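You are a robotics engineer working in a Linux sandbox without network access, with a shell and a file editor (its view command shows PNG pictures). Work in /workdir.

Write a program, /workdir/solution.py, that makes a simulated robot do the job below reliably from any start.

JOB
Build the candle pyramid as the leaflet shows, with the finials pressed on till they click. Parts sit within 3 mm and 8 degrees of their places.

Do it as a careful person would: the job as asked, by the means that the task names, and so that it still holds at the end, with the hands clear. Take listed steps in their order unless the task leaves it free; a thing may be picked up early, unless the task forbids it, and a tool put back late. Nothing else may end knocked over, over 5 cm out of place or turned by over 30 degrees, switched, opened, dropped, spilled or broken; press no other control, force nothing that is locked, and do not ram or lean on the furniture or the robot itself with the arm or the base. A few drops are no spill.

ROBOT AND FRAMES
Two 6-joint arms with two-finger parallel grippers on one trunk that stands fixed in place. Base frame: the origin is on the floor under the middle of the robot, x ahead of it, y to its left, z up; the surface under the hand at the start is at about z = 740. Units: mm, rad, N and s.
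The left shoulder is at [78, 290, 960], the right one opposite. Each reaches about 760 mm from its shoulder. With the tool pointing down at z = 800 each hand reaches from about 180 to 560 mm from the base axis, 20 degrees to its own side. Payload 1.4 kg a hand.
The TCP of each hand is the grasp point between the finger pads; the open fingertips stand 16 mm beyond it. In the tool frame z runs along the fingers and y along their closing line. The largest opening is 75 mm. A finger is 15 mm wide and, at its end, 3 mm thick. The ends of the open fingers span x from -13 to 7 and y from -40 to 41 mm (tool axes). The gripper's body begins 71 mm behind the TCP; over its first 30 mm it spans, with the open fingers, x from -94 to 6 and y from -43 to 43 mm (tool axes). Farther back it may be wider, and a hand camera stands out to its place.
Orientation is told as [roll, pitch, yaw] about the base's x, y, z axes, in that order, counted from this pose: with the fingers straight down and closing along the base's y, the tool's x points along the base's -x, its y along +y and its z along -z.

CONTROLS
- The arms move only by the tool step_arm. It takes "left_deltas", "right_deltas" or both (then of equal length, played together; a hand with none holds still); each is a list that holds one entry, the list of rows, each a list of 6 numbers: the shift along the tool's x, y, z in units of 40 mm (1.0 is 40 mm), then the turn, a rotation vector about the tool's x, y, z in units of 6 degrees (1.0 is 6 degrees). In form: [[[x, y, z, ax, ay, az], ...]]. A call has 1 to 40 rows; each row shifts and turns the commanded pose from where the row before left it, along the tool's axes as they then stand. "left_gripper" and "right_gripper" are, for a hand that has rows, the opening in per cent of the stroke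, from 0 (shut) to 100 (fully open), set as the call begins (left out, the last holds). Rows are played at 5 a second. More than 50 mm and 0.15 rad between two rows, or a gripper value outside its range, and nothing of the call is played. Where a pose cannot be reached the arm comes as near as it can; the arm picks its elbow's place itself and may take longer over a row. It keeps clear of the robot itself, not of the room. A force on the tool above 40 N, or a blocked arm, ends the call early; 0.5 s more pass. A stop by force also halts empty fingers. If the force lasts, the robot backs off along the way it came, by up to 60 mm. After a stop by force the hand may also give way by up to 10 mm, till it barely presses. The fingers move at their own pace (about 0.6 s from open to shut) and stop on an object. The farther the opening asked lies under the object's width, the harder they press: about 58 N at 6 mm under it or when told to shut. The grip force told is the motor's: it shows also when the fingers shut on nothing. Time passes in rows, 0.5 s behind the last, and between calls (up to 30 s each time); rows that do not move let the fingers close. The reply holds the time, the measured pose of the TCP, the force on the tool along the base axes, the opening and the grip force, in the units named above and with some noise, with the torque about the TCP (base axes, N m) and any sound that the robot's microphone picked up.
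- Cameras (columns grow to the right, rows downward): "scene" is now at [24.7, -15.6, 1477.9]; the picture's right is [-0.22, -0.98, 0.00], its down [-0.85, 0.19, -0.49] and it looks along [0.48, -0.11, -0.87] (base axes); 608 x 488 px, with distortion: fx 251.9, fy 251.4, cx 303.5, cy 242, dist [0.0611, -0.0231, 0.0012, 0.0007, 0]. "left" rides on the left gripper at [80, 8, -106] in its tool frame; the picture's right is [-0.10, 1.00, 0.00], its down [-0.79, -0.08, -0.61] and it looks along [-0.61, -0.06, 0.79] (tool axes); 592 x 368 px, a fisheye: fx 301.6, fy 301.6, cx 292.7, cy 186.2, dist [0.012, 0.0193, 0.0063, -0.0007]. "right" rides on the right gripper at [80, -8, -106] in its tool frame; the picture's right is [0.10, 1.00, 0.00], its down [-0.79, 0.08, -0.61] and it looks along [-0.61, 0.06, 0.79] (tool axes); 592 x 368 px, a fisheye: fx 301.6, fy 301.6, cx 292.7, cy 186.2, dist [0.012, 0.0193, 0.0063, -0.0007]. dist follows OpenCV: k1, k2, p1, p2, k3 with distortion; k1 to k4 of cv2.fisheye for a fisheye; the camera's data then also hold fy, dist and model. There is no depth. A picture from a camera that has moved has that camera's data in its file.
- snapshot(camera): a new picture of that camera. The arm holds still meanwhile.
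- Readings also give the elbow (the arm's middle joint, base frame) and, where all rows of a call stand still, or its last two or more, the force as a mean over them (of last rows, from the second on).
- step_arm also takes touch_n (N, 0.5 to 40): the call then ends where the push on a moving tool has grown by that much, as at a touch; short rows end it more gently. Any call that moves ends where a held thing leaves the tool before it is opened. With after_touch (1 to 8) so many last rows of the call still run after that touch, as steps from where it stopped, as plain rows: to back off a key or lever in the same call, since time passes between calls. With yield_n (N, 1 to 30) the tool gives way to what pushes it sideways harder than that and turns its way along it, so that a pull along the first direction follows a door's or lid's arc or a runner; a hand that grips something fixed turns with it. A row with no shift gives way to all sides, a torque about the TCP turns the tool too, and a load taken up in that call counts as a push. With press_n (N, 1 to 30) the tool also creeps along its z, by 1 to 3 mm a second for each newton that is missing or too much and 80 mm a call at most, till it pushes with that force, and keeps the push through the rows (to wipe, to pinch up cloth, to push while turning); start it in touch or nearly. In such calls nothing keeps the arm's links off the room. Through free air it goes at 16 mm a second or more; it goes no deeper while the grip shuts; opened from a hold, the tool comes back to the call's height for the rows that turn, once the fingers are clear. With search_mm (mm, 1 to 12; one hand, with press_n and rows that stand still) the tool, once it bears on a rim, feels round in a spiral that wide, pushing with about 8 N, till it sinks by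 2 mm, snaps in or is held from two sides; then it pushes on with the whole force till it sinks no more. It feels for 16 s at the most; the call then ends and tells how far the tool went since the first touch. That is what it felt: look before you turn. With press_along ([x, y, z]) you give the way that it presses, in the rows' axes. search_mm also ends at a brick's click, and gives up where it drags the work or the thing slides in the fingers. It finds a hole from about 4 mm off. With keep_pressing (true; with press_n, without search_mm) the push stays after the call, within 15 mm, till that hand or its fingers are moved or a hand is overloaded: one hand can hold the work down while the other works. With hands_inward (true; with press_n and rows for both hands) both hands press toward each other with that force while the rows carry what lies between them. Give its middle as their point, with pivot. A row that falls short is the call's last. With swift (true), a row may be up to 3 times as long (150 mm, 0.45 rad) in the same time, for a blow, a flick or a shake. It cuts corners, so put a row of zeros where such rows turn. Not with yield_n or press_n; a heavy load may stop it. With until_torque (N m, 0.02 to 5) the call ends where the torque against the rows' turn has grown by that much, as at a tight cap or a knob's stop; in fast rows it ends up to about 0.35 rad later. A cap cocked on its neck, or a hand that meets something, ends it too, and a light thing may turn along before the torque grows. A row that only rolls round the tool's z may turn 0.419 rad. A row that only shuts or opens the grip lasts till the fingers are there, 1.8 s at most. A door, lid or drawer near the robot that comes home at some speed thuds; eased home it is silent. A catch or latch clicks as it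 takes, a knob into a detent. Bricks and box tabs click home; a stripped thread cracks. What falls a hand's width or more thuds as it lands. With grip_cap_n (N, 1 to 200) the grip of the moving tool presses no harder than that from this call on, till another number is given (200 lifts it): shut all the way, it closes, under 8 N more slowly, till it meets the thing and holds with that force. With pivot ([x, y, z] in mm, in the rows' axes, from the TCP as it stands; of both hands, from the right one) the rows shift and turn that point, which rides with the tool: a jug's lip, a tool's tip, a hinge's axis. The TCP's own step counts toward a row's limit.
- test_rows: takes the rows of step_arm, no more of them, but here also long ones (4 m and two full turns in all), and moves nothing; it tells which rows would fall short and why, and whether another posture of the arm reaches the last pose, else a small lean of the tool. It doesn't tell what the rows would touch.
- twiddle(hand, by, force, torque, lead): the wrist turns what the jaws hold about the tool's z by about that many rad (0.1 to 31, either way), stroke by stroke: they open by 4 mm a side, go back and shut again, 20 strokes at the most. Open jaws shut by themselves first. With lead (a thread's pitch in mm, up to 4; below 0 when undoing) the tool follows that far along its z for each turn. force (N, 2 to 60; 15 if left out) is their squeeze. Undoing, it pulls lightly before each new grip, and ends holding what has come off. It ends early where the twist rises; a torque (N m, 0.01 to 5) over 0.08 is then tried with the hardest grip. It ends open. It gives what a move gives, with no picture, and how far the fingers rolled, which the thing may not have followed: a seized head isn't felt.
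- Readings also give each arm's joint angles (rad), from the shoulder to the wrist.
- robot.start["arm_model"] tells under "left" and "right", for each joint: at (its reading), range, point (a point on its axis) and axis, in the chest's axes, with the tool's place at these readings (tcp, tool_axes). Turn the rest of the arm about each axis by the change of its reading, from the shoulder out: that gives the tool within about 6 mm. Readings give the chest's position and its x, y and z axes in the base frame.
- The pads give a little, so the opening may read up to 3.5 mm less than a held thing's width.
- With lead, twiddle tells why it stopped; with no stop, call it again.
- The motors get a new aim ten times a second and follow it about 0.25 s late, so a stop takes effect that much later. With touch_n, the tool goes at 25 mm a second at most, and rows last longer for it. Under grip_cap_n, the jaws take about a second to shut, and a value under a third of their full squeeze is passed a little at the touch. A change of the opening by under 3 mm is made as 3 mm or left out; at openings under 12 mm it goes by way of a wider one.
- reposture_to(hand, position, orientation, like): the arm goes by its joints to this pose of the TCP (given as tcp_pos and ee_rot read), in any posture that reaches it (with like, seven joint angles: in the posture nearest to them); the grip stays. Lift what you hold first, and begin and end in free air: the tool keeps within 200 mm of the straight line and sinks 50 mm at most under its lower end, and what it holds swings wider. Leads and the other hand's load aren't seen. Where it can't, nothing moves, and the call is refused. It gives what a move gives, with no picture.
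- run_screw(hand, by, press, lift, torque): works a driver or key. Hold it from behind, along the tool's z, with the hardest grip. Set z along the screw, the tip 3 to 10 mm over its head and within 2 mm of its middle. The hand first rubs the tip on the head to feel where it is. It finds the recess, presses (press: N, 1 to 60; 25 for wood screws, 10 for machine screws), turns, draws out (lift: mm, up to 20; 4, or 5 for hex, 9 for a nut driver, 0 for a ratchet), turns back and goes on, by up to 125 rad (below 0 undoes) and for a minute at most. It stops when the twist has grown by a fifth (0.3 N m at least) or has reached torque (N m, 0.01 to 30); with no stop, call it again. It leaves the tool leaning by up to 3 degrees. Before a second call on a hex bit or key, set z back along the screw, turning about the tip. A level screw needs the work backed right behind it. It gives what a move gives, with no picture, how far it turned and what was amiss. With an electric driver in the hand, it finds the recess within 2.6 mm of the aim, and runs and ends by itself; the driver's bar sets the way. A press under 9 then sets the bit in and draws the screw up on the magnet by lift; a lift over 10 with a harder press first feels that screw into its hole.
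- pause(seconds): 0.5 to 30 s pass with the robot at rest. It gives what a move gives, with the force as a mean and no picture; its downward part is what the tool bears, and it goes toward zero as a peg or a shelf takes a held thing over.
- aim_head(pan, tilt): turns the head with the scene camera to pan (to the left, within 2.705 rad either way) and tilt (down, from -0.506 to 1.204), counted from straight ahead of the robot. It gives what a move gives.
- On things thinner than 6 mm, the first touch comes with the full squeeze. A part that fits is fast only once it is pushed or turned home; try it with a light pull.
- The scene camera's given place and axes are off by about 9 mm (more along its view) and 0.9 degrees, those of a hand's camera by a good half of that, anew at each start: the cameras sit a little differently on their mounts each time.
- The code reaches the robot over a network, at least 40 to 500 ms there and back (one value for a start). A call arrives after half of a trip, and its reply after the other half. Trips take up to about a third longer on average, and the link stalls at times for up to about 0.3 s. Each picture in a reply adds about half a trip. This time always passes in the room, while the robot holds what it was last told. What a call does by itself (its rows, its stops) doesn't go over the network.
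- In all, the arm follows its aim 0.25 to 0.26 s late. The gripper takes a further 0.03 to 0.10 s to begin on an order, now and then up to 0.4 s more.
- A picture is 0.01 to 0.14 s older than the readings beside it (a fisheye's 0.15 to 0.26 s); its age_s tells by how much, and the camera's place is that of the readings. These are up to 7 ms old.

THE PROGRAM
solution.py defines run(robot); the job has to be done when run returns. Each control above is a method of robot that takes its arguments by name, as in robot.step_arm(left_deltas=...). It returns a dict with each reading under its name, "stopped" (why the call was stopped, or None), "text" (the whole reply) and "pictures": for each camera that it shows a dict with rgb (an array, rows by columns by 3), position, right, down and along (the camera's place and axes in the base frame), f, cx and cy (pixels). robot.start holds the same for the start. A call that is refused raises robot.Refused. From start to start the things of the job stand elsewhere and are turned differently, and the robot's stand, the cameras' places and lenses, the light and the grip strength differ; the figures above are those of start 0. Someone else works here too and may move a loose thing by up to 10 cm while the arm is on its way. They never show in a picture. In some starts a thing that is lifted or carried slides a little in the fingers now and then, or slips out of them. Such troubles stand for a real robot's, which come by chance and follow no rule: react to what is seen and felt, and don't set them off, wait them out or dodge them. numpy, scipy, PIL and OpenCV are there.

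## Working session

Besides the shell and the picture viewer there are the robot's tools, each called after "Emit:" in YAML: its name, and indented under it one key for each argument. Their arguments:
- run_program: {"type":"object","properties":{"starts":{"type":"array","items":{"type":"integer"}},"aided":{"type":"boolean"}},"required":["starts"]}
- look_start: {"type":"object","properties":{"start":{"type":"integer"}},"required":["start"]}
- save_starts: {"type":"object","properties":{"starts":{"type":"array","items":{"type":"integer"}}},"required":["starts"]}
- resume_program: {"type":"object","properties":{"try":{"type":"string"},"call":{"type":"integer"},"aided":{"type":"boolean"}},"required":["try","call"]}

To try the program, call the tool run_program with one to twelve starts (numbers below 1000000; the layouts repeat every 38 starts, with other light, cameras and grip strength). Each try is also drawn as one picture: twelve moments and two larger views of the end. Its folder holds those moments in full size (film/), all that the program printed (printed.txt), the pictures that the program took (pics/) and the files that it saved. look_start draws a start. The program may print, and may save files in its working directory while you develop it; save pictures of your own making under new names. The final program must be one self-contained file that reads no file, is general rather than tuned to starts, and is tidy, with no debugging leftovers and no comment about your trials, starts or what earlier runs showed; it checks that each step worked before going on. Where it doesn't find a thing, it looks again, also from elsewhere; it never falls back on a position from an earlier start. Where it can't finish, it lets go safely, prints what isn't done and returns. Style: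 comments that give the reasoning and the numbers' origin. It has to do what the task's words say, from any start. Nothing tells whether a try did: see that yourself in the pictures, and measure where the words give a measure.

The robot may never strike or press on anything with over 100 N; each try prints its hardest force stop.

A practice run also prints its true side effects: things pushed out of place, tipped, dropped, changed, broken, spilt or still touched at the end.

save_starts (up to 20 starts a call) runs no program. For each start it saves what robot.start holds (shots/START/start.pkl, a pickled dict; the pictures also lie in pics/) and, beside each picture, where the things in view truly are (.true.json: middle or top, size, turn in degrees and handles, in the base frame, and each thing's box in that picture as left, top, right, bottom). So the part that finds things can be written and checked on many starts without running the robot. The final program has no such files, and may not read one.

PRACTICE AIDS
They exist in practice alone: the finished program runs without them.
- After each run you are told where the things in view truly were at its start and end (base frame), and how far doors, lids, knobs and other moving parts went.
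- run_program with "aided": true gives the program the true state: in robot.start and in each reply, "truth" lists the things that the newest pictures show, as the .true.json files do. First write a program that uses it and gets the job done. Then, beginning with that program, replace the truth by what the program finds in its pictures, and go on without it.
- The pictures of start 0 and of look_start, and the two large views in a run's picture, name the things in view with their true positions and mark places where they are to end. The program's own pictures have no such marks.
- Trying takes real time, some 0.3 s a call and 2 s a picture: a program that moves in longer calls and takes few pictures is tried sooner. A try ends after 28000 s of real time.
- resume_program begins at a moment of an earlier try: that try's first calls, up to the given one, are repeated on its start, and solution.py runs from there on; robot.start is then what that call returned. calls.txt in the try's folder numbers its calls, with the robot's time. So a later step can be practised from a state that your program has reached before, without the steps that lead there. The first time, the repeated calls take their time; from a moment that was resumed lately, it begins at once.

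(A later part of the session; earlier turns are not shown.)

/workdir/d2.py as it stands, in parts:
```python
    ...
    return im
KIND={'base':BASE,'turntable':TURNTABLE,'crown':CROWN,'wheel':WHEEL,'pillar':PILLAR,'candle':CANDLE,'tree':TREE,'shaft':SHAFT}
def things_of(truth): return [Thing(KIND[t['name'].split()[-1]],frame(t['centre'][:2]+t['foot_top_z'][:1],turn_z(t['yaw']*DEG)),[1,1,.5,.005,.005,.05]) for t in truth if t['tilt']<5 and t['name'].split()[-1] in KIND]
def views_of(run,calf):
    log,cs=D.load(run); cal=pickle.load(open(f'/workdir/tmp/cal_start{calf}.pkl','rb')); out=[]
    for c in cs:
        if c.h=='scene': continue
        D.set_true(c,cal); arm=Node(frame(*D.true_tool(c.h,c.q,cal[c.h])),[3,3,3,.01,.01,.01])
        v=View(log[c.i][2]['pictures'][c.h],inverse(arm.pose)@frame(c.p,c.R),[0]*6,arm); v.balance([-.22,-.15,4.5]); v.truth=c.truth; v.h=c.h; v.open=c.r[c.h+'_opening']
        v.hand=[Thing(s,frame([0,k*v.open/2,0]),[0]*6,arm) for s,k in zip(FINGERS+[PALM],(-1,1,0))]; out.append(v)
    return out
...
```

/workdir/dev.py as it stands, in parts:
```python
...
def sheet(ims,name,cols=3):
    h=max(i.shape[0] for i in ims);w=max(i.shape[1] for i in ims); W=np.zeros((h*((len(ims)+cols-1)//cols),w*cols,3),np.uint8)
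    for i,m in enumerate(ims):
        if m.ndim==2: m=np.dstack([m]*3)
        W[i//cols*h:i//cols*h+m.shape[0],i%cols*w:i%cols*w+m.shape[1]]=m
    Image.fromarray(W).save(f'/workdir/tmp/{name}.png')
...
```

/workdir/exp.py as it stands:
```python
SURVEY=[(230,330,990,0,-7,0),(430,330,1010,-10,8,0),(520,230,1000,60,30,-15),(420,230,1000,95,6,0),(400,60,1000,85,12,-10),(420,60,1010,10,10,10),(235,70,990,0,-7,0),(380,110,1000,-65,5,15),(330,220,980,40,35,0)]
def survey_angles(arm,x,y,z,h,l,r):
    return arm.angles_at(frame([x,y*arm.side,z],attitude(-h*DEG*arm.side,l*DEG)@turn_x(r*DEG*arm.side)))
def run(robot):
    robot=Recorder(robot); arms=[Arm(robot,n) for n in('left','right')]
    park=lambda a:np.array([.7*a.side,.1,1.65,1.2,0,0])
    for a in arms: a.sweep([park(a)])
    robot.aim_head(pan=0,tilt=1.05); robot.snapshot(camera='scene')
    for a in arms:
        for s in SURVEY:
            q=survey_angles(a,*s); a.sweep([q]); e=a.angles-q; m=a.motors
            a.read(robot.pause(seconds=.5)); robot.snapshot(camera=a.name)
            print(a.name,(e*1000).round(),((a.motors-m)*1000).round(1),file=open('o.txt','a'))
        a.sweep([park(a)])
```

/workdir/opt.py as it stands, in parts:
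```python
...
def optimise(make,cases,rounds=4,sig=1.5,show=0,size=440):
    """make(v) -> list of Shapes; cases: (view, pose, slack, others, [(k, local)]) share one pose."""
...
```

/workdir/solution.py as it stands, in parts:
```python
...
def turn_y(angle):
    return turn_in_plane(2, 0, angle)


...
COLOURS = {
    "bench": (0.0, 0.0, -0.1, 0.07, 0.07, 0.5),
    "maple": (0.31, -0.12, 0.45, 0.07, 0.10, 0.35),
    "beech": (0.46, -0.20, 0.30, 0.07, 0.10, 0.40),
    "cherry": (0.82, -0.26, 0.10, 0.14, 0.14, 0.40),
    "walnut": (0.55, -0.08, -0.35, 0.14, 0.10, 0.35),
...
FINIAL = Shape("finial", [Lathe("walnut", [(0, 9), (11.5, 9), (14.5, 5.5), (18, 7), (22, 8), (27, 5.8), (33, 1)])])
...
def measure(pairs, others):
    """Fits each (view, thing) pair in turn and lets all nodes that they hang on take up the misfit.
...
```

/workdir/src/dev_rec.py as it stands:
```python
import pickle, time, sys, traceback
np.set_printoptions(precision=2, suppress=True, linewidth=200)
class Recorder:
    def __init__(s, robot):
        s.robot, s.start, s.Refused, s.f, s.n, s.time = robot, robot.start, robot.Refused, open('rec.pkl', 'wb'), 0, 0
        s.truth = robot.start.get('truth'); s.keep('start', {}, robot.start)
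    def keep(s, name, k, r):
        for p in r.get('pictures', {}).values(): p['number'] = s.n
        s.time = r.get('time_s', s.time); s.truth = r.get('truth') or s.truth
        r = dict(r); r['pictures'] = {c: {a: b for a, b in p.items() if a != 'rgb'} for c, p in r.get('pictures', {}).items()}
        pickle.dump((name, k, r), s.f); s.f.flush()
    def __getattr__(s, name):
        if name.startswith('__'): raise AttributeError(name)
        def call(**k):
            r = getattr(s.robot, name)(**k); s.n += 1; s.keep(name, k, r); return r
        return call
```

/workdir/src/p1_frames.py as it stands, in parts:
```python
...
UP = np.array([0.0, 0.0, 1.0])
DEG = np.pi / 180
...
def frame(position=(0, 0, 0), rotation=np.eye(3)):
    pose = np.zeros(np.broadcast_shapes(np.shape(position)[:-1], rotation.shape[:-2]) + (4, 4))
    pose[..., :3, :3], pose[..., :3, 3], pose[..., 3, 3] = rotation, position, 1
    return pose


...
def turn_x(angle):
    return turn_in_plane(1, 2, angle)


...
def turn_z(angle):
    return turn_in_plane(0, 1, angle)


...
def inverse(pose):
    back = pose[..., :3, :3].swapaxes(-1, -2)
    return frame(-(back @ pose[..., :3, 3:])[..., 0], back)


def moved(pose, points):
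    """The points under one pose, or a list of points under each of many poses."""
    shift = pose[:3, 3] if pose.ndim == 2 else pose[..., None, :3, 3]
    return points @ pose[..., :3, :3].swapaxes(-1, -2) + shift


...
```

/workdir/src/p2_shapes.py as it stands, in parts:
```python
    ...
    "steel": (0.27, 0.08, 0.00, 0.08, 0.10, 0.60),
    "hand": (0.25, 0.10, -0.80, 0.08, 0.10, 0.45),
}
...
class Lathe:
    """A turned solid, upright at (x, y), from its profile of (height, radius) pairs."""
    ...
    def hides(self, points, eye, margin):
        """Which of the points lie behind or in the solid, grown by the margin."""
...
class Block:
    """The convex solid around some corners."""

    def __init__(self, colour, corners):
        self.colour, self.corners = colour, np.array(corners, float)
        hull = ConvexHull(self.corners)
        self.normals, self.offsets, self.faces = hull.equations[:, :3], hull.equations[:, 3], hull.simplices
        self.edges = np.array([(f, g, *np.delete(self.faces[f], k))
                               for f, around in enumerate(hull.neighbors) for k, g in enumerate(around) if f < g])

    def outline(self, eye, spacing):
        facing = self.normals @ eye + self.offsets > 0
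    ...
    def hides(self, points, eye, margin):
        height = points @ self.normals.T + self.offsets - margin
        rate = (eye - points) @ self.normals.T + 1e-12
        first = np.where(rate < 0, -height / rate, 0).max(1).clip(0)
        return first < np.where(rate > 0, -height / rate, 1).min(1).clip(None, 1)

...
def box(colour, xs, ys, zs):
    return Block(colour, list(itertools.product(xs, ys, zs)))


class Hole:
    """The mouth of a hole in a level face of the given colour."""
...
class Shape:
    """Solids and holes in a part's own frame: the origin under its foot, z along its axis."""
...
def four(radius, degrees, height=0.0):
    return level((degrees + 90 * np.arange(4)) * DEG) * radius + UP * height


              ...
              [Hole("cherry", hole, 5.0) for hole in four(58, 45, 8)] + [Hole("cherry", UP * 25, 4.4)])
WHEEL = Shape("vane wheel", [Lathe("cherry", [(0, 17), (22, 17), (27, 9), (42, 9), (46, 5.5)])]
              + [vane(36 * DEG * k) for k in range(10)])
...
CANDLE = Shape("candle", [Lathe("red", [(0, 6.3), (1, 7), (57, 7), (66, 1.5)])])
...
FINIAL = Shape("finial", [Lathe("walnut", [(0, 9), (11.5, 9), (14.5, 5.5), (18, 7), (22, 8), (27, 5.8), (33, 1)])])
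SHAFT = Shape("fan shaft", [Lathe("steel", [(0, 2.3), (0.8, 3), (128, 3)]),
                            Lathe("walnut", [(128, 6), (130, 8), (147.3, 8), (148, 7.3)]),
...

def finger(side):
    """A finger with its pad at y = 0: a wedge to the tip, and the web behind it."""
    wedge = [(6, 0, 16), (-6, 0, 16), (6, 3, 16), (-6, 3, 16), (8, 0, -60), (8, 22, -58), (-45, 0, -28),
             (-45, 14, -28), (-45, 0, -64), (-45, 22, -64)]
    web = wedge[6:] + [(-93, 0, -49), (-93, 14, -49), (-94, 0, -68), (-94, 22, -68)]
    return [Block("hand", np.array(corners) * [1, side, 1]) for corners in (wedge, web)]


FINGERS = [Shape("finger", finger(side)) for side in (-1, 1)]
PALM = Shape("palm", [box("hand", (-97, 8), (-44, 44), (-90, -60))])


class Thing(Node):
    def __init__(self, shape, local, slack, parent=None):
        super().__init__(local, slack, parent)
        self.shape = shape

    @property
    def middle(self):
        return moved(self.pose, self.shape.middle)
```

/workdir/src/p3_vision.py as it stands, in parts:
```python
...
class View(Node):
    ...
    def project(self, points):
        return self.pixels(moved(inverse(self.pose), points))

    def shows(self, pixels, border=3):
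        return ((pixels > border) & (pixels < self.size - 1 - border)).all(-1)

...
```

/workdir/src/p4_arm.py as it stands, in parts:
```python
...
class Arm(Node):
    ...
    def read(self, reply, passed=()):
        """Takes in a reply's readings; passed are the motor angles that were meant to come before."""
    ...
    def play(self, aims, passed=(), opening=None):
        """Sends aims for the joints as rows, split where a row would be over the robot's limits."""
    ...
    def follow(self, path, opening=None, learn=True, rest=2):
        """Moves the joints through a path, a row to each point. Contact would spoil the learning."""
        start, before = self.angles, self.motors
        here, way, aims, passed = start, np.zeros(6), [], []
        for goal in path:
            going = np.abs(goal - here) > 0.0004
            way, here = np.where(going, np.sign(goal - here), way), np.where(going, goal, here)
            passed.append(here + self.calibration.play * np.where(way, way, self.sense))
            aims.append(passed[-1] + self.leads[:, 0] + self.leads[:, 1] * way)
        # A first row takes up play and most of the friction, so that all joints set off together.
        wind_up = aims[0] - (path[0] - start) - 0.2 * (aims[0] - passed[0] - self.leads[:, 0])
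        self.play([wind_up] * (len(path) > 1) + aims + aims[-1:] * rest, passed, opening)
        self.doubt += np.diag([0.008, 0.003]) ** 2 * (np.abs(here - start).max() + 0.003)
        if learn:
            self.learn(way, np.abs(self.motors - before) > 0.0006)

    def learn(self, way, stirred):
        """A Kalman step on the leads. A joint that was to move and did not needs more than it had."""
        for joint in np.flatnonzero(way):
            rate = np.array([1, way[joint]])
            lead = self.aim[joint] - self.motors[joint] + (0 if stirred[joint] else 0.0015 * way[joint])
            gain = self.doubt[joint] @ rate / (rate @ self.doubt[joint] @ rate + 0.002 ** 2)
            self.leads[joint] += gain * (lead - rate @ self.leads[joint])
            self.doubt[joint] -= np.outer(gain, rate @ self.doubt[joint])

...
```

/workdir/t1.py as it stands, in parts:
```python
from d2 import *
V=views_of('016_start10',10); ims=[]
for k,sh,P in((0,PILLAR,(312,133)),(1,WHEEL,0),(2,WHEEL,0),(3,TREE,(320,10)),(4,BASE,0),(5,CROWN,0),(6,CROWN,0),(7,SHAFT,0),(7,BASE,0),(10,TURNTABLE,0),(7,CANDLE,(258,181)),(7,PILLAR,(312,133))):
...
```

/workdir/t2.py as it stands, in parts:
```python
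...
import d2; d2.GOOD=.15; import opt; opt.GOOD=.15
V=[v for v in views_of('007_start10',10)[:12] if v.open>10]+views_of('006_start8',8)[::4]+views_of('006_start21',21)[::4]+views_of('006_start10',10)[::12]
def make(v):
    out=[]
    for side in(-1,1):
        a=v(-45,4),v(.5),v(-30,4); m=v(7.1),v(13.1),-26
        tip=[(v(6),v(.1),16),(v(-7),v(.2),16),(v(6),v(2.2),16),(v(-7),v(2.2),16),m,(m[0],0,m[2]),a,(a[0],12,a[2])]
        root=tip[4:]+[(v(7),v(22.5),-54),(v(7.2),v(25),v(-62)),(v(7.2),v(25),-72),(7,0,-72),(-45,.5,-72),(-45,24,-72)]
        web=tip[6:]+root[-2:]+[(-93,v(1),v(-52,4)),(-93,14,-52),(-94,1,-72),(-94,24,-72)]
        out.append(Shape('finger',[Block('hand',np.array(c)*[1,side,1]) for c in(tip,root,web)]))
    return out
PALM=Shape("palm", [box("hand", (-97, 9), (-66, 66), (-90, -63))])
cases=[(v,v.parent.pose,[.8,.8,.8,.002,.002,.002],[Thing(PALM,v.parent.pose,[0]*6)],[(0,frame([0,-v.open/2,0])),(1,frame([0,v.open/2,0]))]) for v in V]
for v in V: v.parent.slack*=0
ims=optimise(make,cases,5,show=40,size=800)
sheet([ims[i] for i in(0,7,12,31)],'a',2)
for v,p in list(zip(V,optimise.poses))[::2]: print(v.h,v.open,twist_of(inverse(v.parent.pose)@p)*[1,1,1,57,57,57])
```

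View /workdir/tmp/a.png

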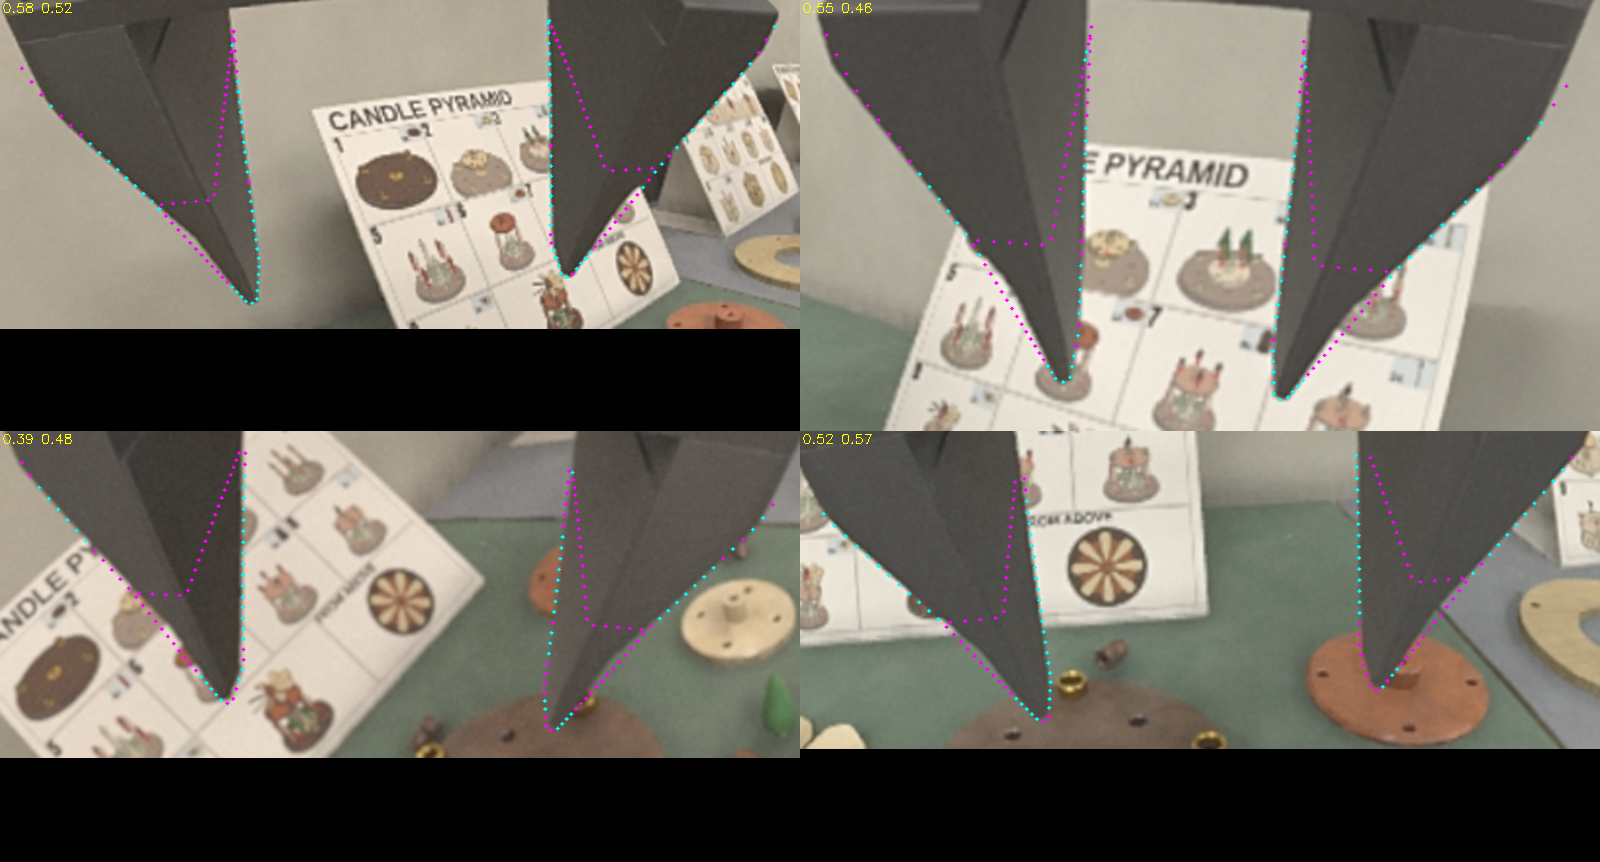

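```bash
cd /workdir && python - <<'E'
s=open('src/p2_shapes.py').read()
s=s.replace('''    """The convex solid around some corners."""

    def __init__(self, colour, corners):''','''    """The convex solid around some corners. Each seam lists corners where it merges into another."""

    def __init__(self, colour, corners, seams=()):''')
s=s.replace('''        self.edges = np.array([(f, g, *np.delete(self.faces[f], k))
                               for f, around in enumerate(hull.neighbors) for k, g in enumerate(around) if f < g])
''','''        edges = [(f, g, *np.delete(self.faces[f], k)) for (f, k), g in np.ndenumerate(hull.neighbors) if f < g]
        self.edges = np.array([edge for edge in edges if not any(set(edge[2:]) <= set(seam) for seam in seams)])
''')
open('src/p2_shapes.py','w').write(s)
s=open('t2.py').read()
a=s.index('        a=v(-45'); b=s.index('    return out')
s=s[:a]+'''        S=np.array([[(v(5.5,.5),v(.5),v(16,.1)),(v(5.5),v(3,.5),16),(v(-7.5,.5),v(.6),16),(v(-7.5),v(3),16)],
          [(6.5,.8,v(-15,3)),(v(6.5,.5),v(7.8),v(-15)),(v(-24,3),v(.7),v(-5,3)),(v(-24),7,v(-5))],
          [(7,1,-54),(v(7.5,.5),v(22),v(-54)),(v(-48,3),v(1.01),v(-35,3)),(v(-48),15,v(-35))],
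          [(7,1,-72),(v(7.2,.5),v(27),-72),(-48,1,-72),(-48,27,-72)]])*[1,side,1]
        out.append(Shape('finger',[Block('hand',np.r_[S[k],S[k+1]],[range(4*(k>0)),range(4,8)]) for k in range(3)]))
'''+s[b:]
s=s.replace('[.8,.8,.8,.002,.002,.002]','[1.5,1.5,2.5,.003,.003,.003]').replace('(0,7,12,31)','(0,12)').replace('[::2]: print','[::3]: print').replace('.15','.3')
open('t2.py','w').write(s)
E
python t2.py 2>&1 | grep -v Warn
```

```text
finger n 76 q [0.77 0.87 0.92] 5.5>5.1(0.2) 0.5>0.7(0.1) 16>16.0(0.1) 3>3.1(0.1) -7.5>-6.4(0.3) 0.6>0.6(0.1) -15>-13.1(0.3) 6.5>5.9(0.2) 7.8>7.7(0.1) -24>-19.1(0.5) 0.7>0.4(0.1) -5>0.2(0.6) 7.5>7.3(0.3) 22>21.5(0.2) -54>-49.9(0.4) -48>-49.0(1.8) 1.01>2.3(0.1) -35>-34.1(2.1) 7.2>7.4(0.4) 27>26.6(0.4)
    hand [ 0.19  0.05 -0.55] [0.08 0.04 0.15]
left 74.9 [ 0.69 -0.1   1.13  0.23 -0.16 -0.18]
left 19.1 [-1.16 -0.29  4.41  0.16 -0.24 -0.13]
right 56.2 [ 0.13 -0.02  2.25  0.14 -0.18 -0.03]
right 74.9 [ 0.72  0.01  1.17  0.12 -0.06 -0.06]
right 75.0 [ 1.99  1.33 -3.33  0.01 -0.13 -0.  ]
right 75.0 [ 1.93  1.35 -3.29  0.   -0.17  0.01]
left 75.0 [-0.26 -0.98 -2.33  0.1  -0.09 -0.06]
left 75.0 [-0.28 -1.01 -2.09  0.11 -0.06 -0.06]
right 75.1 [ 0.24  0.67 -0.78 -0.05 -0.09  0.1 ]
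right 75.1 [ 0.24  0.64 -0.6  -0.   -0.08  0.08]
left 75.1 [ 0.27 -0.54 -3.85  0.02 -0.06 -0.03]
left 75.1 [ 0.31 -0.53 -3.92  0.01 -0.05 -0.01]
left 74.9 [ 0.68 -0.12  1.17  0.3  -0.13 -0.19]
```

View /workdir/tmp/a.png

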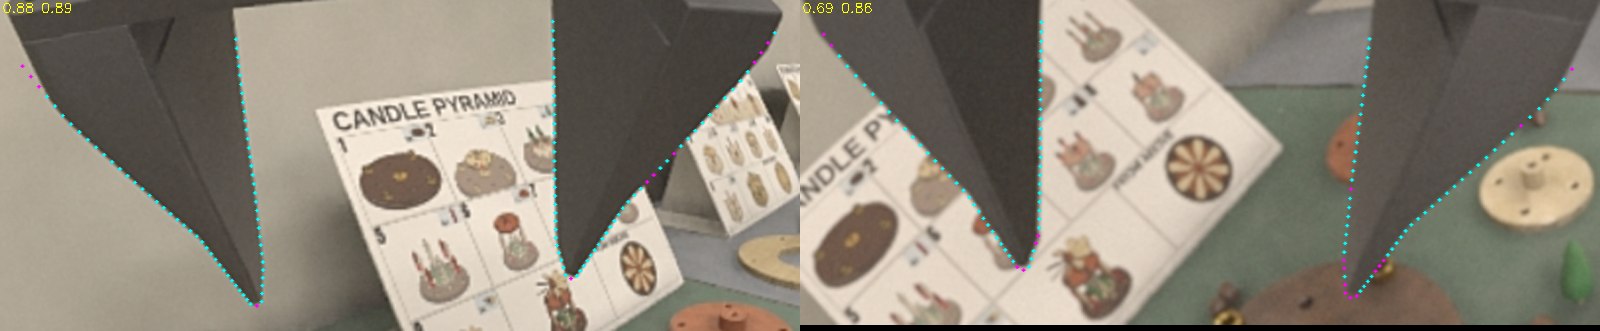

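```bash
cd /workdir && sed -i 's/v(16,.1)),(v(5.5),v(3,.5),16),(v(-7.5,.5),v(.6),16),(v(-7.5),v(3),16)/v(16,3)),(v(5.5),v(3,1),v(16)),(v(-7.5,2),v(.6),v(16)),(v(-7.5),v(3),v(16))/; s/,\.5),v/,3),v/g; s/\[1.5,1.5,2.5,.003,.003,.003\]/[.03,.03,.03,1e-4,1e-4,1e-4] if V.index(v)<10 else [2,2,3,.003,.003,.003]/; s/cases,5,/cases,7,/' t2.py && python t2.py 2>&1 | grep -v Warn
```

```text
finger n 76 q [0.78 0.88 0.93] 5.5>6.8(0.1) 0.5>-0.1(0.1) 16>14.4(0.2) 3>2.6(0.1) -7.5>-4.2(0.2) 0.6>-0.1(0.1) -15>-12.2(0.2) 6.5>6.7(0.1) 7.8>7.5(0.1) -24>-17.5(0.5) 0.7>0.0(0.1) -5>0.0(0.6) 7.5>7.0(0.1) 22>22.5(0.1) -54>-48.7(0.2) -48>-48.5(2.0) 1.01>2.2(0.2) -35>-34.3(2.2) 7.2>8.3(0.8) 27>25.0(0.6)
    hand [ 0.19  0.05 -0.56] [0.08 0.04 0.15]
left 74.9 [ 0.02  0.05  0.    0.   -0.   -0.  ]
left 19.1 [ 0.01  0.02  0.    0.   -0.   -0.  ]
right 56.2 [-0.02  0.01 -0.    0.    0.   -0.  ]
right 74.9 [ 0.02  0.03  0.    0.   -0.   -0.  ]
right 75.0 [ 1.43  1.18 -4.89  0.11 -0.11 -0.08]
right 75.0 [ 1.38  1.2  -4.74  0.13 -0.15 -0.06]
left 75.0 [-0.83 -0.84 -3.53 -0.05 -0.02 -0.03]
left 75.0 [-0.86 -0.87 -3.45 -0.02 -0.01 -0.02]
right 75.1 [-0.37  0.63 -1.96 -0.   -0.    0.1 ]
right 75.1 [-0.36  0.62 -1.82  0.03  0.02  0.08]
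left 75.1 [-0.27 -0.43 -5.35 -0.07 -0.01  0.02]
left 75.1 [-0.22 -0.43 -5.42 -0.06 -0.    0.04]
left 74.9 [ 0.08 -0.02 -0.    0.17 -0.06 -0.18]
```

```bash
cd /workdir && python - <<'E'
s=open('src/p2_shapes.py').read()
a=s.index('def finger('); b=s.index('class Thing')
s=s[:a]+'''def finger(side):
    """A finger with its pad at y = 0: cross-sections from its tip on, and the web behind them."""
    cuts = np.array([[(6.8, 0, 16), (6.8, 2.6, 16), (-4.2, 0, 16), (-4.2, 2.6, 16)],
                     [(6.7, 0.8, -10.6), (6.7, 7.5, -10.6), (-17.5, 0, 1.6), (-17.5, 7, 1.6)],
                     [(7, 1, -52.4), (7, 22.5, -47.1), (-48.5, 2.2, -32.7), (-48.5, 15, -32.7)],
                     [(7, 1, -70), (8.3, 25, -70), (-48, 1, -70), (-48, 25, -70)]]) * [1, side, 1]
    web = np.array([(-93, 3, -49), (-93, 14, -49), (-94, 3, -70), (-94, 25, -70)]) * [1, side, 1]
    return ([Block("hand", np.r_[cuts[k], cuts[k + 1]], [range(4 * (k > 0)), range(4, 8)]) for k in range(3)]
            + [Block("hand", np.r_[cuts[2, 2:], cuts[3, 2:], web], [range(4)])])


FINGERS = [Shape("finger", finger(side)) for side in (-1, 1)]
PALM = Shape("palm", [box("hand", (-97, 9), (-48, 48), (-90, -61))])


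'''+s[b:]
s=s.replace('"hand": (0.25, 0.10, -0.80, 0.08, 0.10, 0.45)','"hand": (0.20, 0.05, -0.55, 0.09, 0.08, 0.45),\n    "paper": (0.25, 0.04, 0.60, 0.07, 0.08, 0.35)')
s=s.replace('''def finger(''','''WIDE_RACK = Shape("wide rack", [box("beech", (-50.5, 50.5), (-95, 95), (0, 26))])
LONG_RACK = Shape("long rack", [box("beech", (-23, 23), (-118, 118), (0, 26))])
SLEEVE = Shape("sleeve", [Lathe("brass", [(26, 5), (43, 5)])])


def finger(''').replace(')])\n\n\nWIDE_RACK',')])\nWIDE_RACK')
open('src/p2_shapes.py','w').write(s)
E
sed -i 's/v.balance(\[-.22,-.15,4.5\])/v.balance([-.15,-.15,4.5])/' d2.py
cat > t3.py <<'E'
from opt import *
import d2; d2.GOOD=.25; import opt; opt.GOOD=.25
V16=views_of('016_start10',10); V6=views_of('006_start10',10)
ALL=things_of(V6[0].truth+[t for v in V6[1::6] for t in v.truth]); U=[]
for t in ALL:
    if not any(np.linalg.norm(t.place-u.place)<3 for u in U): U.append(t)
U+=[Thing(WIDE_RACK,frame([285.5,205,740]),[0]*6),Thing(LONG_RACK,frame([258.5,-40,740]),[0]*6),Thing(SLEEVE,frame([258,-134,740]),[0]*6),Thing(CANDLE,frame([258,133,744]),[0]*6)]
def base(v):
    cups=four(v(81),0,31)
    return [Shape("base", [Lathe("walnut", [(0, 95), (v(6), 95), (v(10), v(91)), (v(14), v(93)), (v(18), v(93)), (v(20,.5), v(91.5))]),
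                      Lathe("brass", [(v(20), v(16)), (v(22.5), v(16)), (v(22.5), v(3)), (30, v(3)), (v(31.01), 2)])]
             + [Lathe("brass", [(v(20), v(10.7)), (v(31), v(10.7))], cup) for cup in cups],
             [Hole("walnut", hole, v(5.5)) for hole in four(v(58),45,v(20))] + [Hole("brass", cup - UP*v(1), v(7.5)) for cup in cups])]
def turntable(v): return [Shape("turntable", [Lathe("maple", [(0, v(43)), (v(8), v(43)), (v(9), v(42)), (v(9), v(9.01)), (v(26.3), v(9.01)), (v(27), v(8.3))])],
                  [Hole("maple", hole, v(4.0)) for hole in four(v(30),0,v(8.9))]+[Hole('maple',UP*v(26.8),v(4.01))])]
def crown(v): return [Shape("crown", [Lathe("cherry", [(0, v(68)), (v(2), v(70)), (v(6), v(70)), (v(8), v(68.1)), (v(8), v(16)), (v(24), v(16)), (v(25), v(15))])],
              [Hole("cherry", hole, v(5.0)) for hole in four(v(58), 45, v(7.9))] + [Hole("cherry", UP * v(24.9), v(4.4))])]
def wheel(v):
    def vane(angle):
        outline = [(17, v(3.5)), (v(70,3), v(18,3)), (v(85), v(10,3))]
        corners = np.array([(x, side * y, z) for x, y in outline for side in (-1, 1) for z in (-1, 1)])
        return Block("maple", moved(frame(UP * v(14), turn_z(angle) @ turn_x(v(10,2)*3 * DEG)), corners))
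    return [Shape("vane wheel", [Lathe("cherry", [(0, v(17)), (v(22), v(17)), (v(27), v(9)), (v(42), v(9)), (v(46), v(5.5))])]+ [vane(45 * DEG * k) for k in range(8)])]
def pillar(v): return [Shape("pillar", [Lathe("maple", [
    (0, 4), (1, 5), (v(12), 5), (v(12), v(9)), (v(24), v(9)), (v(27.5), v(6.5)), (v(31), v(8)), (v(35), v(6)), (v(46), v(8.4)), (v(55), v(8.8)), (79, v(7.2)),
    (v(98.5), v(5.6)), (v(102.5), v(7.5)), (v(106.5), v(6.01)), (v(110.5), v(9)), (v(121), v(9)), (v(121), v(4)), (v(139)-1, v(4)), (v(139), 3)])])]
def candle(v): return [Shape("candle", [Lathe("red", [(0, 6.3), (1, v(7)), (v(57), v(7)), (v(62),v(4.5)), (v(66), v(1.5))])])]
def tree(v): return [Shape("tree", [Lathe("maple", [(0, 2.4), (0.7, v(3)), (v(7), v(3))]), Lathe("fir", [
    (v(7), v(5)), (v(12), v(10.5)), (v(22), v(10.5)), (v(29), v(7.3)), (v(29.5), v(9)), (v(40), v(5.01)), (v(40.5), v(6.2)), (v(55), v(0.8))])])]
def shaft(v): return [Shape("fan shaft", [Lathe("steel", [(0, 2.3), (0.8, v(3)), (v(128), v(3))]),
                            Lathe("walnut", [(v(128), v(6)), (v(130), v(8)), (v(147.3), v(8)), (v(148), v(7.3))]),
                            Lathe("steel", [(v(148), v(3)), (v(162)-.8, v(3)), (v(162), 2.3)])])]
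def wide(v): return [Shape("wide rack", [box("beech", (-v(50.5), v(50.5)), (-v(95), v(95)), (0, v(26)))])]
def long(v): return [Shape("long rack", [box("beech", (-v(23), v(23)), (-v(118), v(118)), (0, v(26)))])]
def sleeve(v): return [Shape("sleeve", [Lathe("brass", [(v(26), v(5)), (v(50,5), v(5))])])]
ims=[]
for name in sys.argv[1:]:
    make=globals()[name]; nm=make(lambda x,s=0:x)[0].name; C=[]
    for v in V16[:9]+V6:
        for t in U:
            d=np.linalg.norm(t.middle-v.place)
            if t.shape.name==nm and v.shows(v.project(t.middle),15) and not any(h.shape.hides(moved(inverse(h.pose),t.middle)[None],moved(inverse(h.pose),v.place),2)[0] for h in v.hand): C.append((d,v,t))
    C=sorted(C,key=lambda c:c[0])[:24]
    ims+=optimise(make,[(v,t.pose,[.5,.5,.1,.005,.005,.03],[u for u in U if u is not t]+v.hand,[(0,np.eye(4))]) for d,v,t in C if v.parent.slack.put(range(6),[1.5,1.5,1,.004,.004,.004]) is None],4,1.,show=2,size=460)
sheet(ims,'a',4)
E
time python t3.py base turntable crown wheel pillar candle tree shaft wide long sleeve 2>&1 | grep -v Warn
```

```text
base n 24 q [0.54 0.66 0.68] 81>80.1(0.0) 6>5.5(0.7) 10>9.5(0.8) 91>91.0(0.2) 14>18.0(0.4) 93>93.9(0.1) 18>18.3(0.1) 20>19.1(0.1) 91.5>92.2(0.3) 16>15.9(0.0) 22.5>22.3(0.1) 3>2.8(0.1) 31.01>30.1(0.5) 10.7>10.3(0.0) 31>29.6(0.1) 58>58.0(0.0) 5.5>5.2(0.0) 1>1.0(1.0) 7.5>7.5(1.0)
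    walnut [ 0.32 -0.02 -0.19] [0.04 0.05 0.2 ]
    brass [ 0.36 -0.4  -0.18] [0.04 0.09 0.26]
turntable n 24 q [0.68 0.72 0.77] 43>43.0(0.1) 8>7.6(0.2) 9>8.6(0.5) 42>41.9(0.4) 9.01>8.9(0.1) 26.3>25.5(0.5) 27>26.6(0.6) 8.3>8.2(0.5) 30>30.1(0.1) 8.9>7.9(0.1) 4>3.2(0.0) 26.8>25.8(0.2) 4.01>3.4(0.1)
    maple [ 0.23 -0.07  0.62] [0.01 0.02 0.19]
crown n 24 q [0.48 0.67 0.79] 68>66.7(0.3) 2>4.9(0.3) 70>70.9(0.1) 6>5.4(0.2) 8>8.0(0.3) 68.1>68.9(0.2) 16>15.8(0.1) 24>24.4(0.2) 25>24.7(0.4) 15>15.2(0.6) 58>58.0(0.1) 7.9>8.1(0.2) 5>4.4(0.0) 24.9>24.9(1.0) 4.4>4.4(1.0)
    cherry [ 0.57 -0.16  0.09] [0.06 0.05 0.13]
vane wheel n 24 q [0.72 0.85 0.89] 17>16.8(0.1) 22>22.8(0.3) 27>26.8(0.6) 9>8.9(0.0) 42>41.9(0.3) 46>45.8(0.3) 5.5>6.7(0.2) 3.5>5.3(0.0) 70>71.4(0.1) 18>17.2(0.0) 85>84.8(0.1) 10>10.1(0.0) 14>14.2(0.3)
    maple [ 0.23 -0.07  0.47] [0.02 0.03 0.18]
    cherry [ 0.56 -0.19 -0.03] [0.07 0.05 0.13]
pillar n 23 q [0.62 0.81 0.85] 12>12.0(1.0) 9>9.0(0.0) 24>23.1(0.5) 27.5>27.2(0.6) 6.5>6.6(0.2) 31>30.1(0.4) 8>8.1(0.1) 35>34.8(0.6) 6>6.4(0.1) 46>46.0(0.6) 8.4>8.7(0.1) 55>55.6(0.6) 8.8>9.1(0.0) 7.2>7.2(0.0) 98.5>98.4(0.4) 5.6>5.9(0.1) 102.5>103.0(0.3) 7.5>8.0(0.1) 106.5>106.7(0.5) 6.01>5.8(0.3) 110.5>111.1(0.3) 121>122.2(0.2) 4>4.0(0.0) 139>139.7(0.2)
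    maple [ 0.25 -0.1   0.39] [0.02 0.03 0.18]
candle n 24 q [0.8  0.88 0.92] 7>6.9(0.0) 57>57.8(0.4) 62>62.2(0.4) 4.5>4.7(0.3) 66>65.7(0.5) 1.5>1.1(0.5)
    red [ 1.03 -0.01 -0.26] [0.1  0.05 0.15]
tree n 24 q [0.57 0.64 0.68] 3>3.1(0.1) 7>7.2(0.1) 5>5.5(0.2) 12>12.4(0.1) 10.5>10.4(0.0) 22>21.3(0.2) 29>28.6(0.4) 7.3>6.7(0.2) 29.5>29.5(0.1) 9>9.0(0.0) 40>40.0(0.3) 5.01>4.3(0.1) 40.5>40.4(0.1) 6.2>6.4(0.0) 55>54.3(0.1) 0.8>0.8(0.1)
    maple [ 0.17 -0.05 -0.16] [0.15 0.08 0.17]
    fir [-0.23 -0.27 -0.22] [0.09 0.07 0.22]
fan shaft n 24 q [0.63 0.69 0.73] 3>2.9(0.0) 128>128.4(0.3) 6>5.7(0.4) 130>130.4(0.3) 8>7.9(0.0) 147.3>147.2(0.3) 148>148.6(0.3) 7.3>6.9(0.2) 162>161.8(0.3)
    steel [ 0.19  0.01 -0.05] [0.05 0.08 0.2 ]
    walnut [ 0.34 -0.07 -0.32] [0.06 0.06 0.22]
wide rack n 24 q [0.47 0.63 0.74] 50.5>50.5(0.1) 95>95.7(0.2) 26>24.6(0.3)
    beech [ 0.32 -0.14  0.15] [0.05 0.03 0.27]
long rack n 21 q [0.47 0.63 0.66] 23>22.6(0.1) 118>118.5(0.2) 26>24.8(0.3)
    beech [ 0.31 -0.13  0.47] [0.01 0.02 0.33]
sleeve n 16 q [0.83 0.89 0.91] 26>26.0(1.0) 5>5.0(0.0) 50>51.1(0.8)
    brass [ 0.47 -0.55 -0.15] [0.07 0.13 0.13]
real	1m13.327s
user	1m8.109s
sys	0m3.587s
```

View /workdir/tmp/a.png

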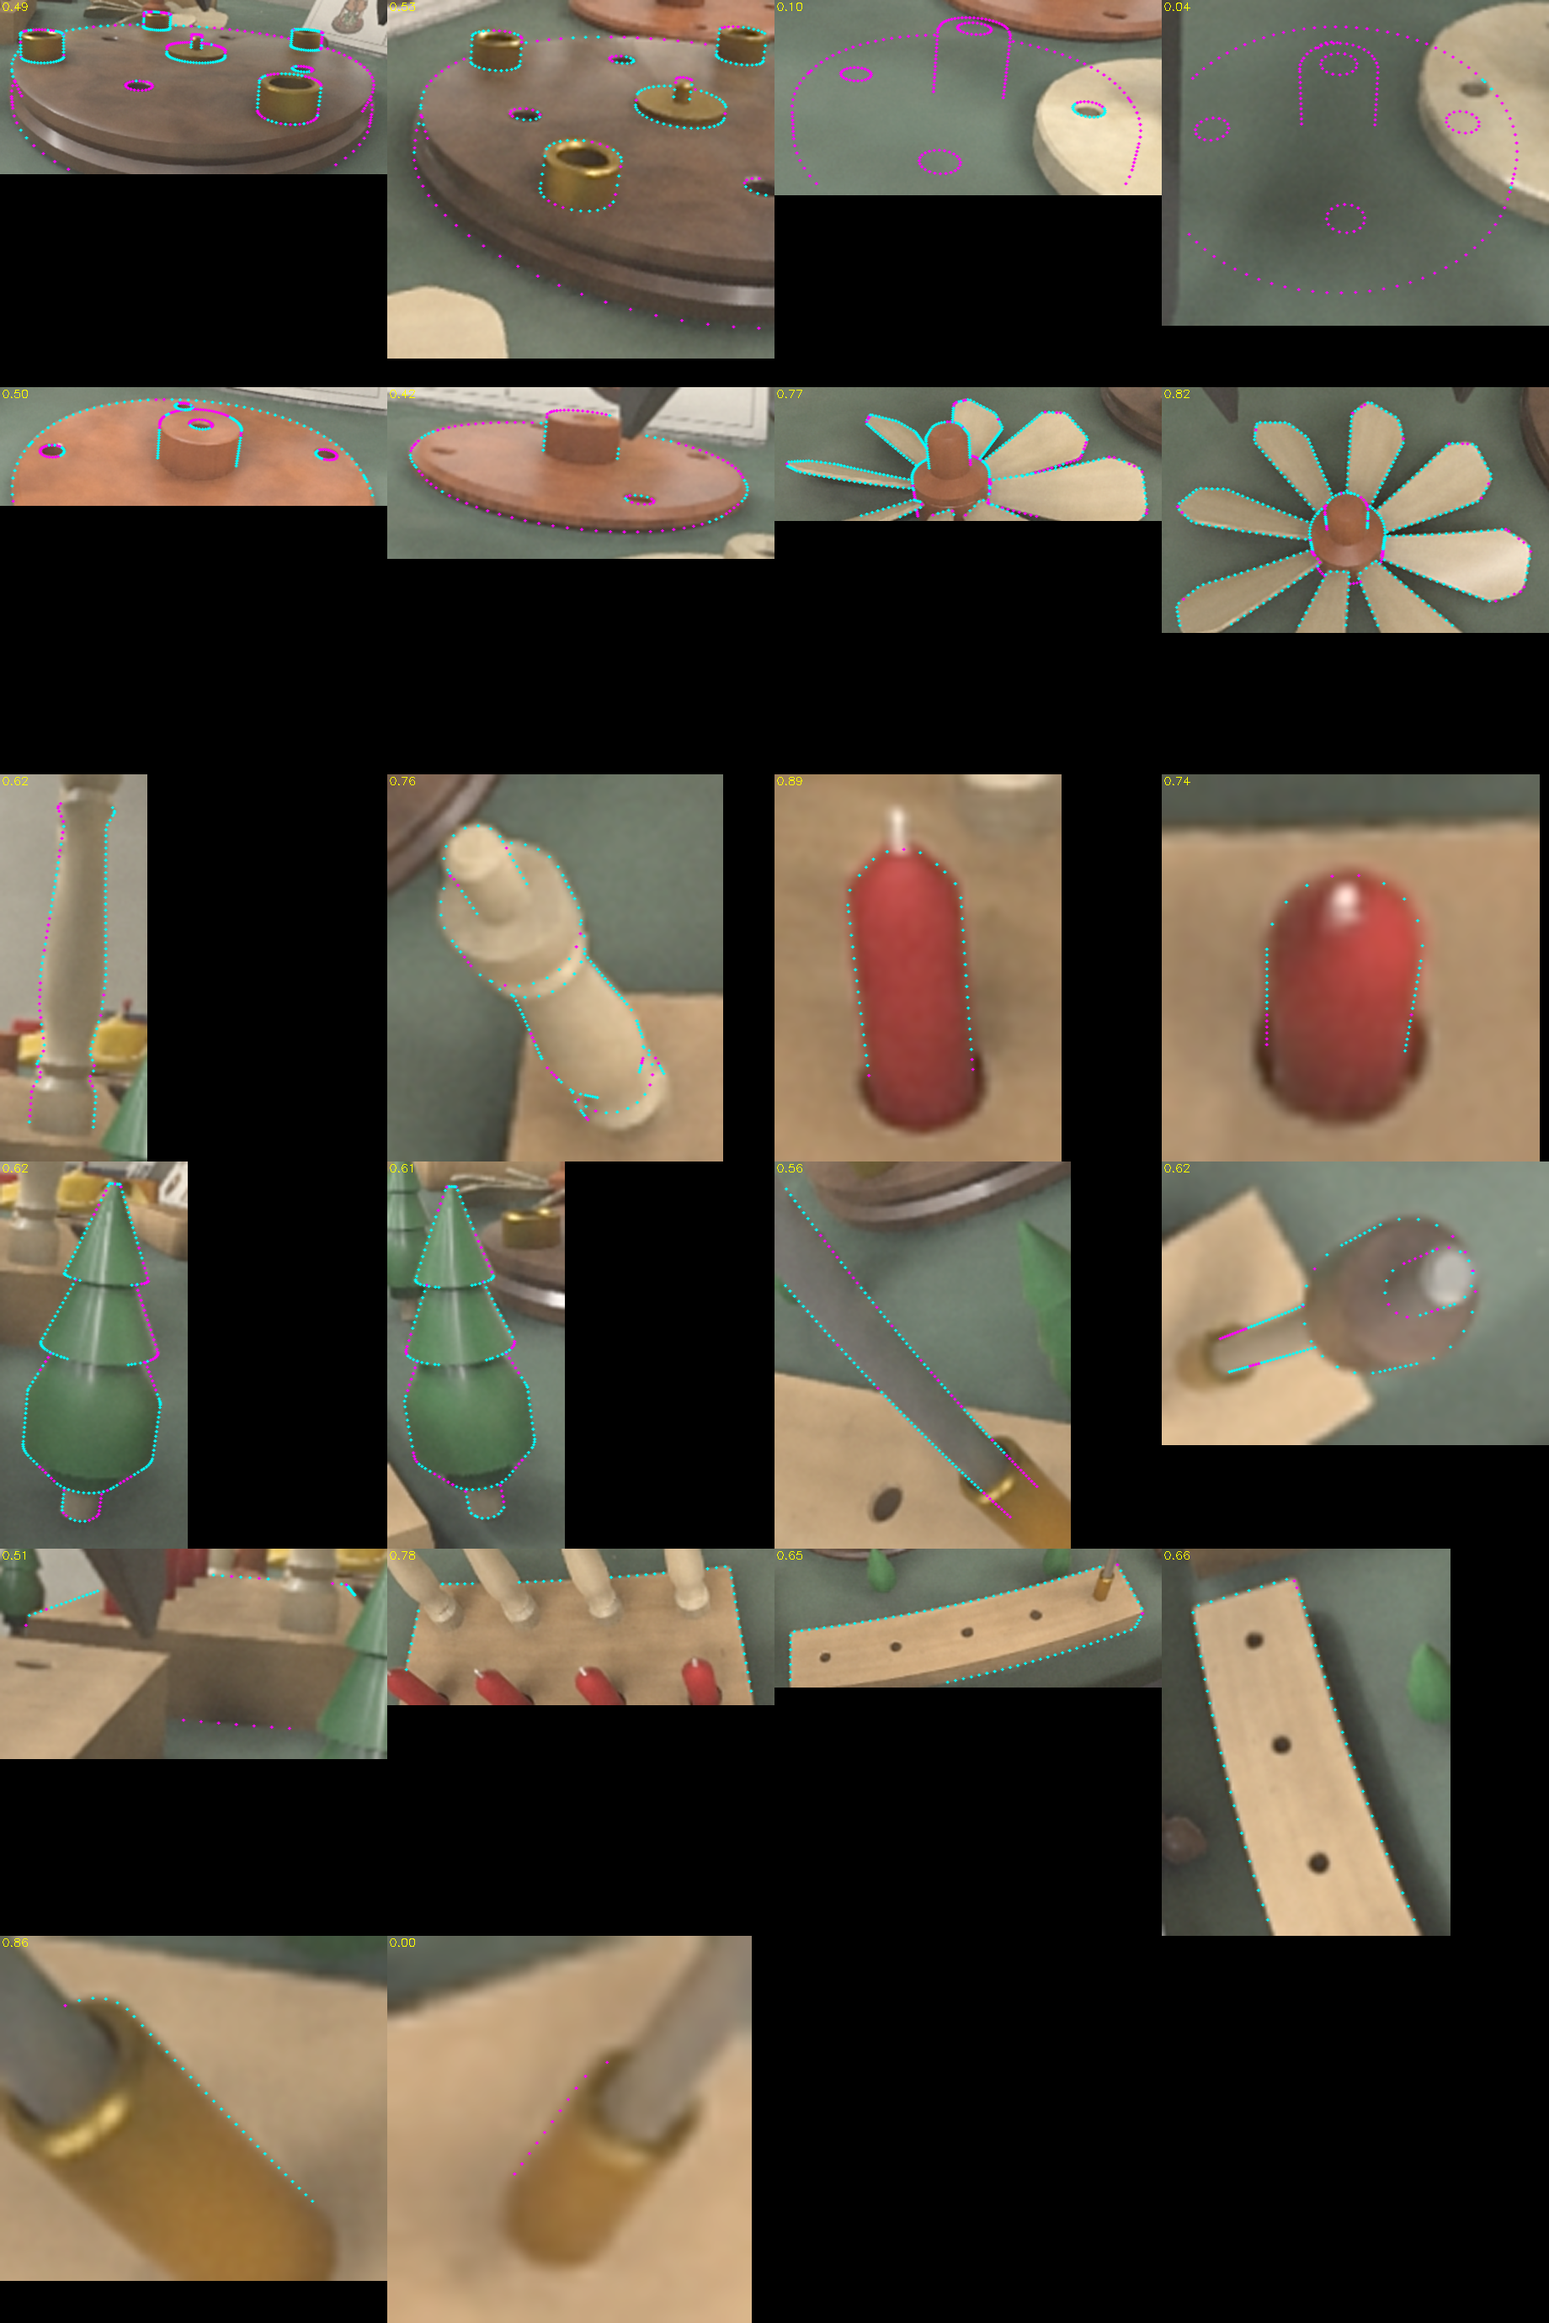

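```bash
cd /workdir && python - <<'E'
s=open('t3.py').read()
s=s.replace("[(0, 95), (v(6), 95), (v(10), v(91)), (v(14), v(93)), (v(18), v(93)), (v(20,.5), v(91.5))]","[(0,v(93.9)),(1.5, v(95,.1)), (v(6), v(95)), (v(10), v(91)), (v(12), v(93.5)), (v(18.5), v(93.5)), (v(20,.01), v(92))]").replace("v(81)","v(80)").replace(' + [Hole("brass", cup - UP*v(1), v(7.5)) for cup in cups]','').replace('v(10.7)','v(10.4)').replace('(v(31), v(10.4))','(v(30.3), v(10.4))').replace('v(5.5)) for','v(5.2)) for')
s=s.replace('(0, v(68)), (v(2), v(70)), (v(6), v(70)), (v(8), v(68.1))','(0, v(67)), (v(3), v(70,.05)), (v(6.5), v(70)), (v(8), v(68.5))').replace('v(5.0)) for','v(4.41)) for').replace('UP * v(24.9), v(4.4)','UP * v(25), v(3.5)').replace('v(7.9)','v(8)')
s=s.replace('(v(8), v(43)), (v(9), v(42)), (v(9), v(9.01))','(v(7), v(43)), (v(8), v(42)), (v(8), v(9.01))').replace('v(8.9)','v(8)').replace('v(26.8)','v(27)').replace('v(4.0))','v(3.3))').replace('v(4.01)','v(3.4)').replace('[(0, v(43)),','[(0,v(42.5)),(1, v(43)),')
s=s.replace("ims=[]\n","""def finial(v): return [Shape("finial", [Lathe("walnut", [(0, v(9)), (v(11.5), v(9)), (v(14.5), v(5.5)), (v(18), v(7)), (v(22), v(8)), (v(27), v(5.8)), (v(33), v(1))])])]
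ims=[]
for k in COLOURS: COLOURS[k]=(COLOURS[k][0]*.7,COLOURS[k][1]*.6)+COLOURS[k][2:] if k!='hand' else COLOURS[k]
COLOURS['walnut']=(.34,-.04,-.25,.1,.1,.35)
for P in((278,-212),(253,-260),(578,53)):
    best=None; vs=[V16[8],V16[9]] if P[0]<500 else sorted([v for v in V6 if v.shows(v.project(np.r_[P,749.]),15)],key=lambda v:np.linalg.norm(v.place-np.r_[P,749.]))[:4]
    for a in range(0,360,30):
        R=turn_z(a*DEG)@turn_y(95*DEG); t=Thing(FINIAL,frame(np.r_[P,748.6]-R@UP*16,R),[4,4,.2,.01,.01,.2]); keep=[v.parent.local for v in vs]
        for v in vs: v.parent.slack[:]=[1,1,1,.003,.003,.003]
        q=sum(f.quality for f in measure([(v,t) for v in vs],[]))
        for v,l in zip(vs,keep): v.parent.local=l
        if not best or q>best[0]: best=q,t
    U.append(best[1]); print(best[0],best[1].place)
""")
open('t3.py','w').write(s)
E
python t3.py base turntable crown finial 2>&1 | grep -v Warn
python - <<'E'
s=open('/workdir/src/p4_arm.py').read()
s=s.replace("self.play([wind_up] * (len(path) > 1) + aims + aims[-1:] * rest, passed, opening)","self.play([wind_up] * (len(path) > 1) + aims + aims[-1:] * rest + [passed[-1] + self.leads[:, 0]], passed, opening)")
s=s.replace("self.learn(way, np.abs","self.learn(aims[-1], way, np.abs").replace("def learn(self, way","def learn(self, aim, way").replace("lead = self.aim[joint]","lead = aim[joint]")
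open('/workdir/src/p4_arm.py','w').write(s)
E
cat src/p[1-4]*.py src/dev_rec.py exp.py > solution.py && python mock.py 0 | head -1
```

```text
1.2313606880708083 [ 296.86 -209.76  749.94]
1.3271999451502015 [ 256.81 -268.42  749.96]
2.6441807476808643 [567.63  48.82 749.93]
base n 24 q [0.71 0.75 0.77] 80>79.9(0.1) 93.9>92.5(0.3) 95>95.1(0.1) 6>5.2(0.6) 10>10.3(0.8) 91>91.7(0.3) 12>12.7(0.2) 93.5>93.7(0.1) 18.5>19.2(0.1) 20>20.0(0.0) 92>92.0(0.3) 16>15.9(0.0) 22.5>23.2(0.1) 3>2.7(0.1) 31.01>30.3(0.2) 10.4>10.2(0.0) 30.3>30.5(0.1) 58>57.9(0.1) 5.2>5.2(0.0)
    walnut [ 0.32 -0.03 -0.19] [0.05 0.05 0.21]
    brass [ 0.36 -0.4  -0.18] [0.04 0.09 0.27]
turntable n 24 q [0.8  0.85 0.89] 42.5>42.6(0.2) 43>42.9(0.1) 7>7.7(0.3) 8>7.7(0.3) 42>42.0(1.0) 9.01>8.9(0.1) 26.3>25.5(0.6) 27>26.6(0.9) 8.3>8.3(1.0) 30>30.1(0.1) 3.3>3.1(0.0) 3.4>2.8(0.6)
    maple [ 0.23 -0.07  0.61] [0.01 0.02 0.19]
crown n 24 q [0.82 0.87 0.92] 67>65.1(0.2) 3>6.2(0.2) 70>70.1(0.0) 6.5>6.9(0.2) 8>9.3(0.1) 68.5>68.4(0.1) 16>15.6(0.1) 24>24.0(1.0) 25>25.2(0.1) 15>15.8(0.1) 58>57.5(0.1) 4.41>4.2(0.0) 3.5>3.5(0.1)
    cherry [ 0.57 -0.16  0.08] [0.06 0.05 0.15]
finial n 22 q [0.67 0.85 0.9 ] 9>8.7(0.0) 11.5>10.5(0.1) 14.5>13.4(0.2) 5.5>5.5(0.1) 18>17.2(0.4) 7>7.6(0.1) 22>21.6(0.3) 8>7.8(0.1) 27>26.4(0.4) 5.8>5.1(0.3) 33>30.5(0.1) 1>1.2(0.2)
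    walnut [ 0.3  -0.04 -0.43] [0.04 0.03 0.19]
mock ok 84.20000000000056
```

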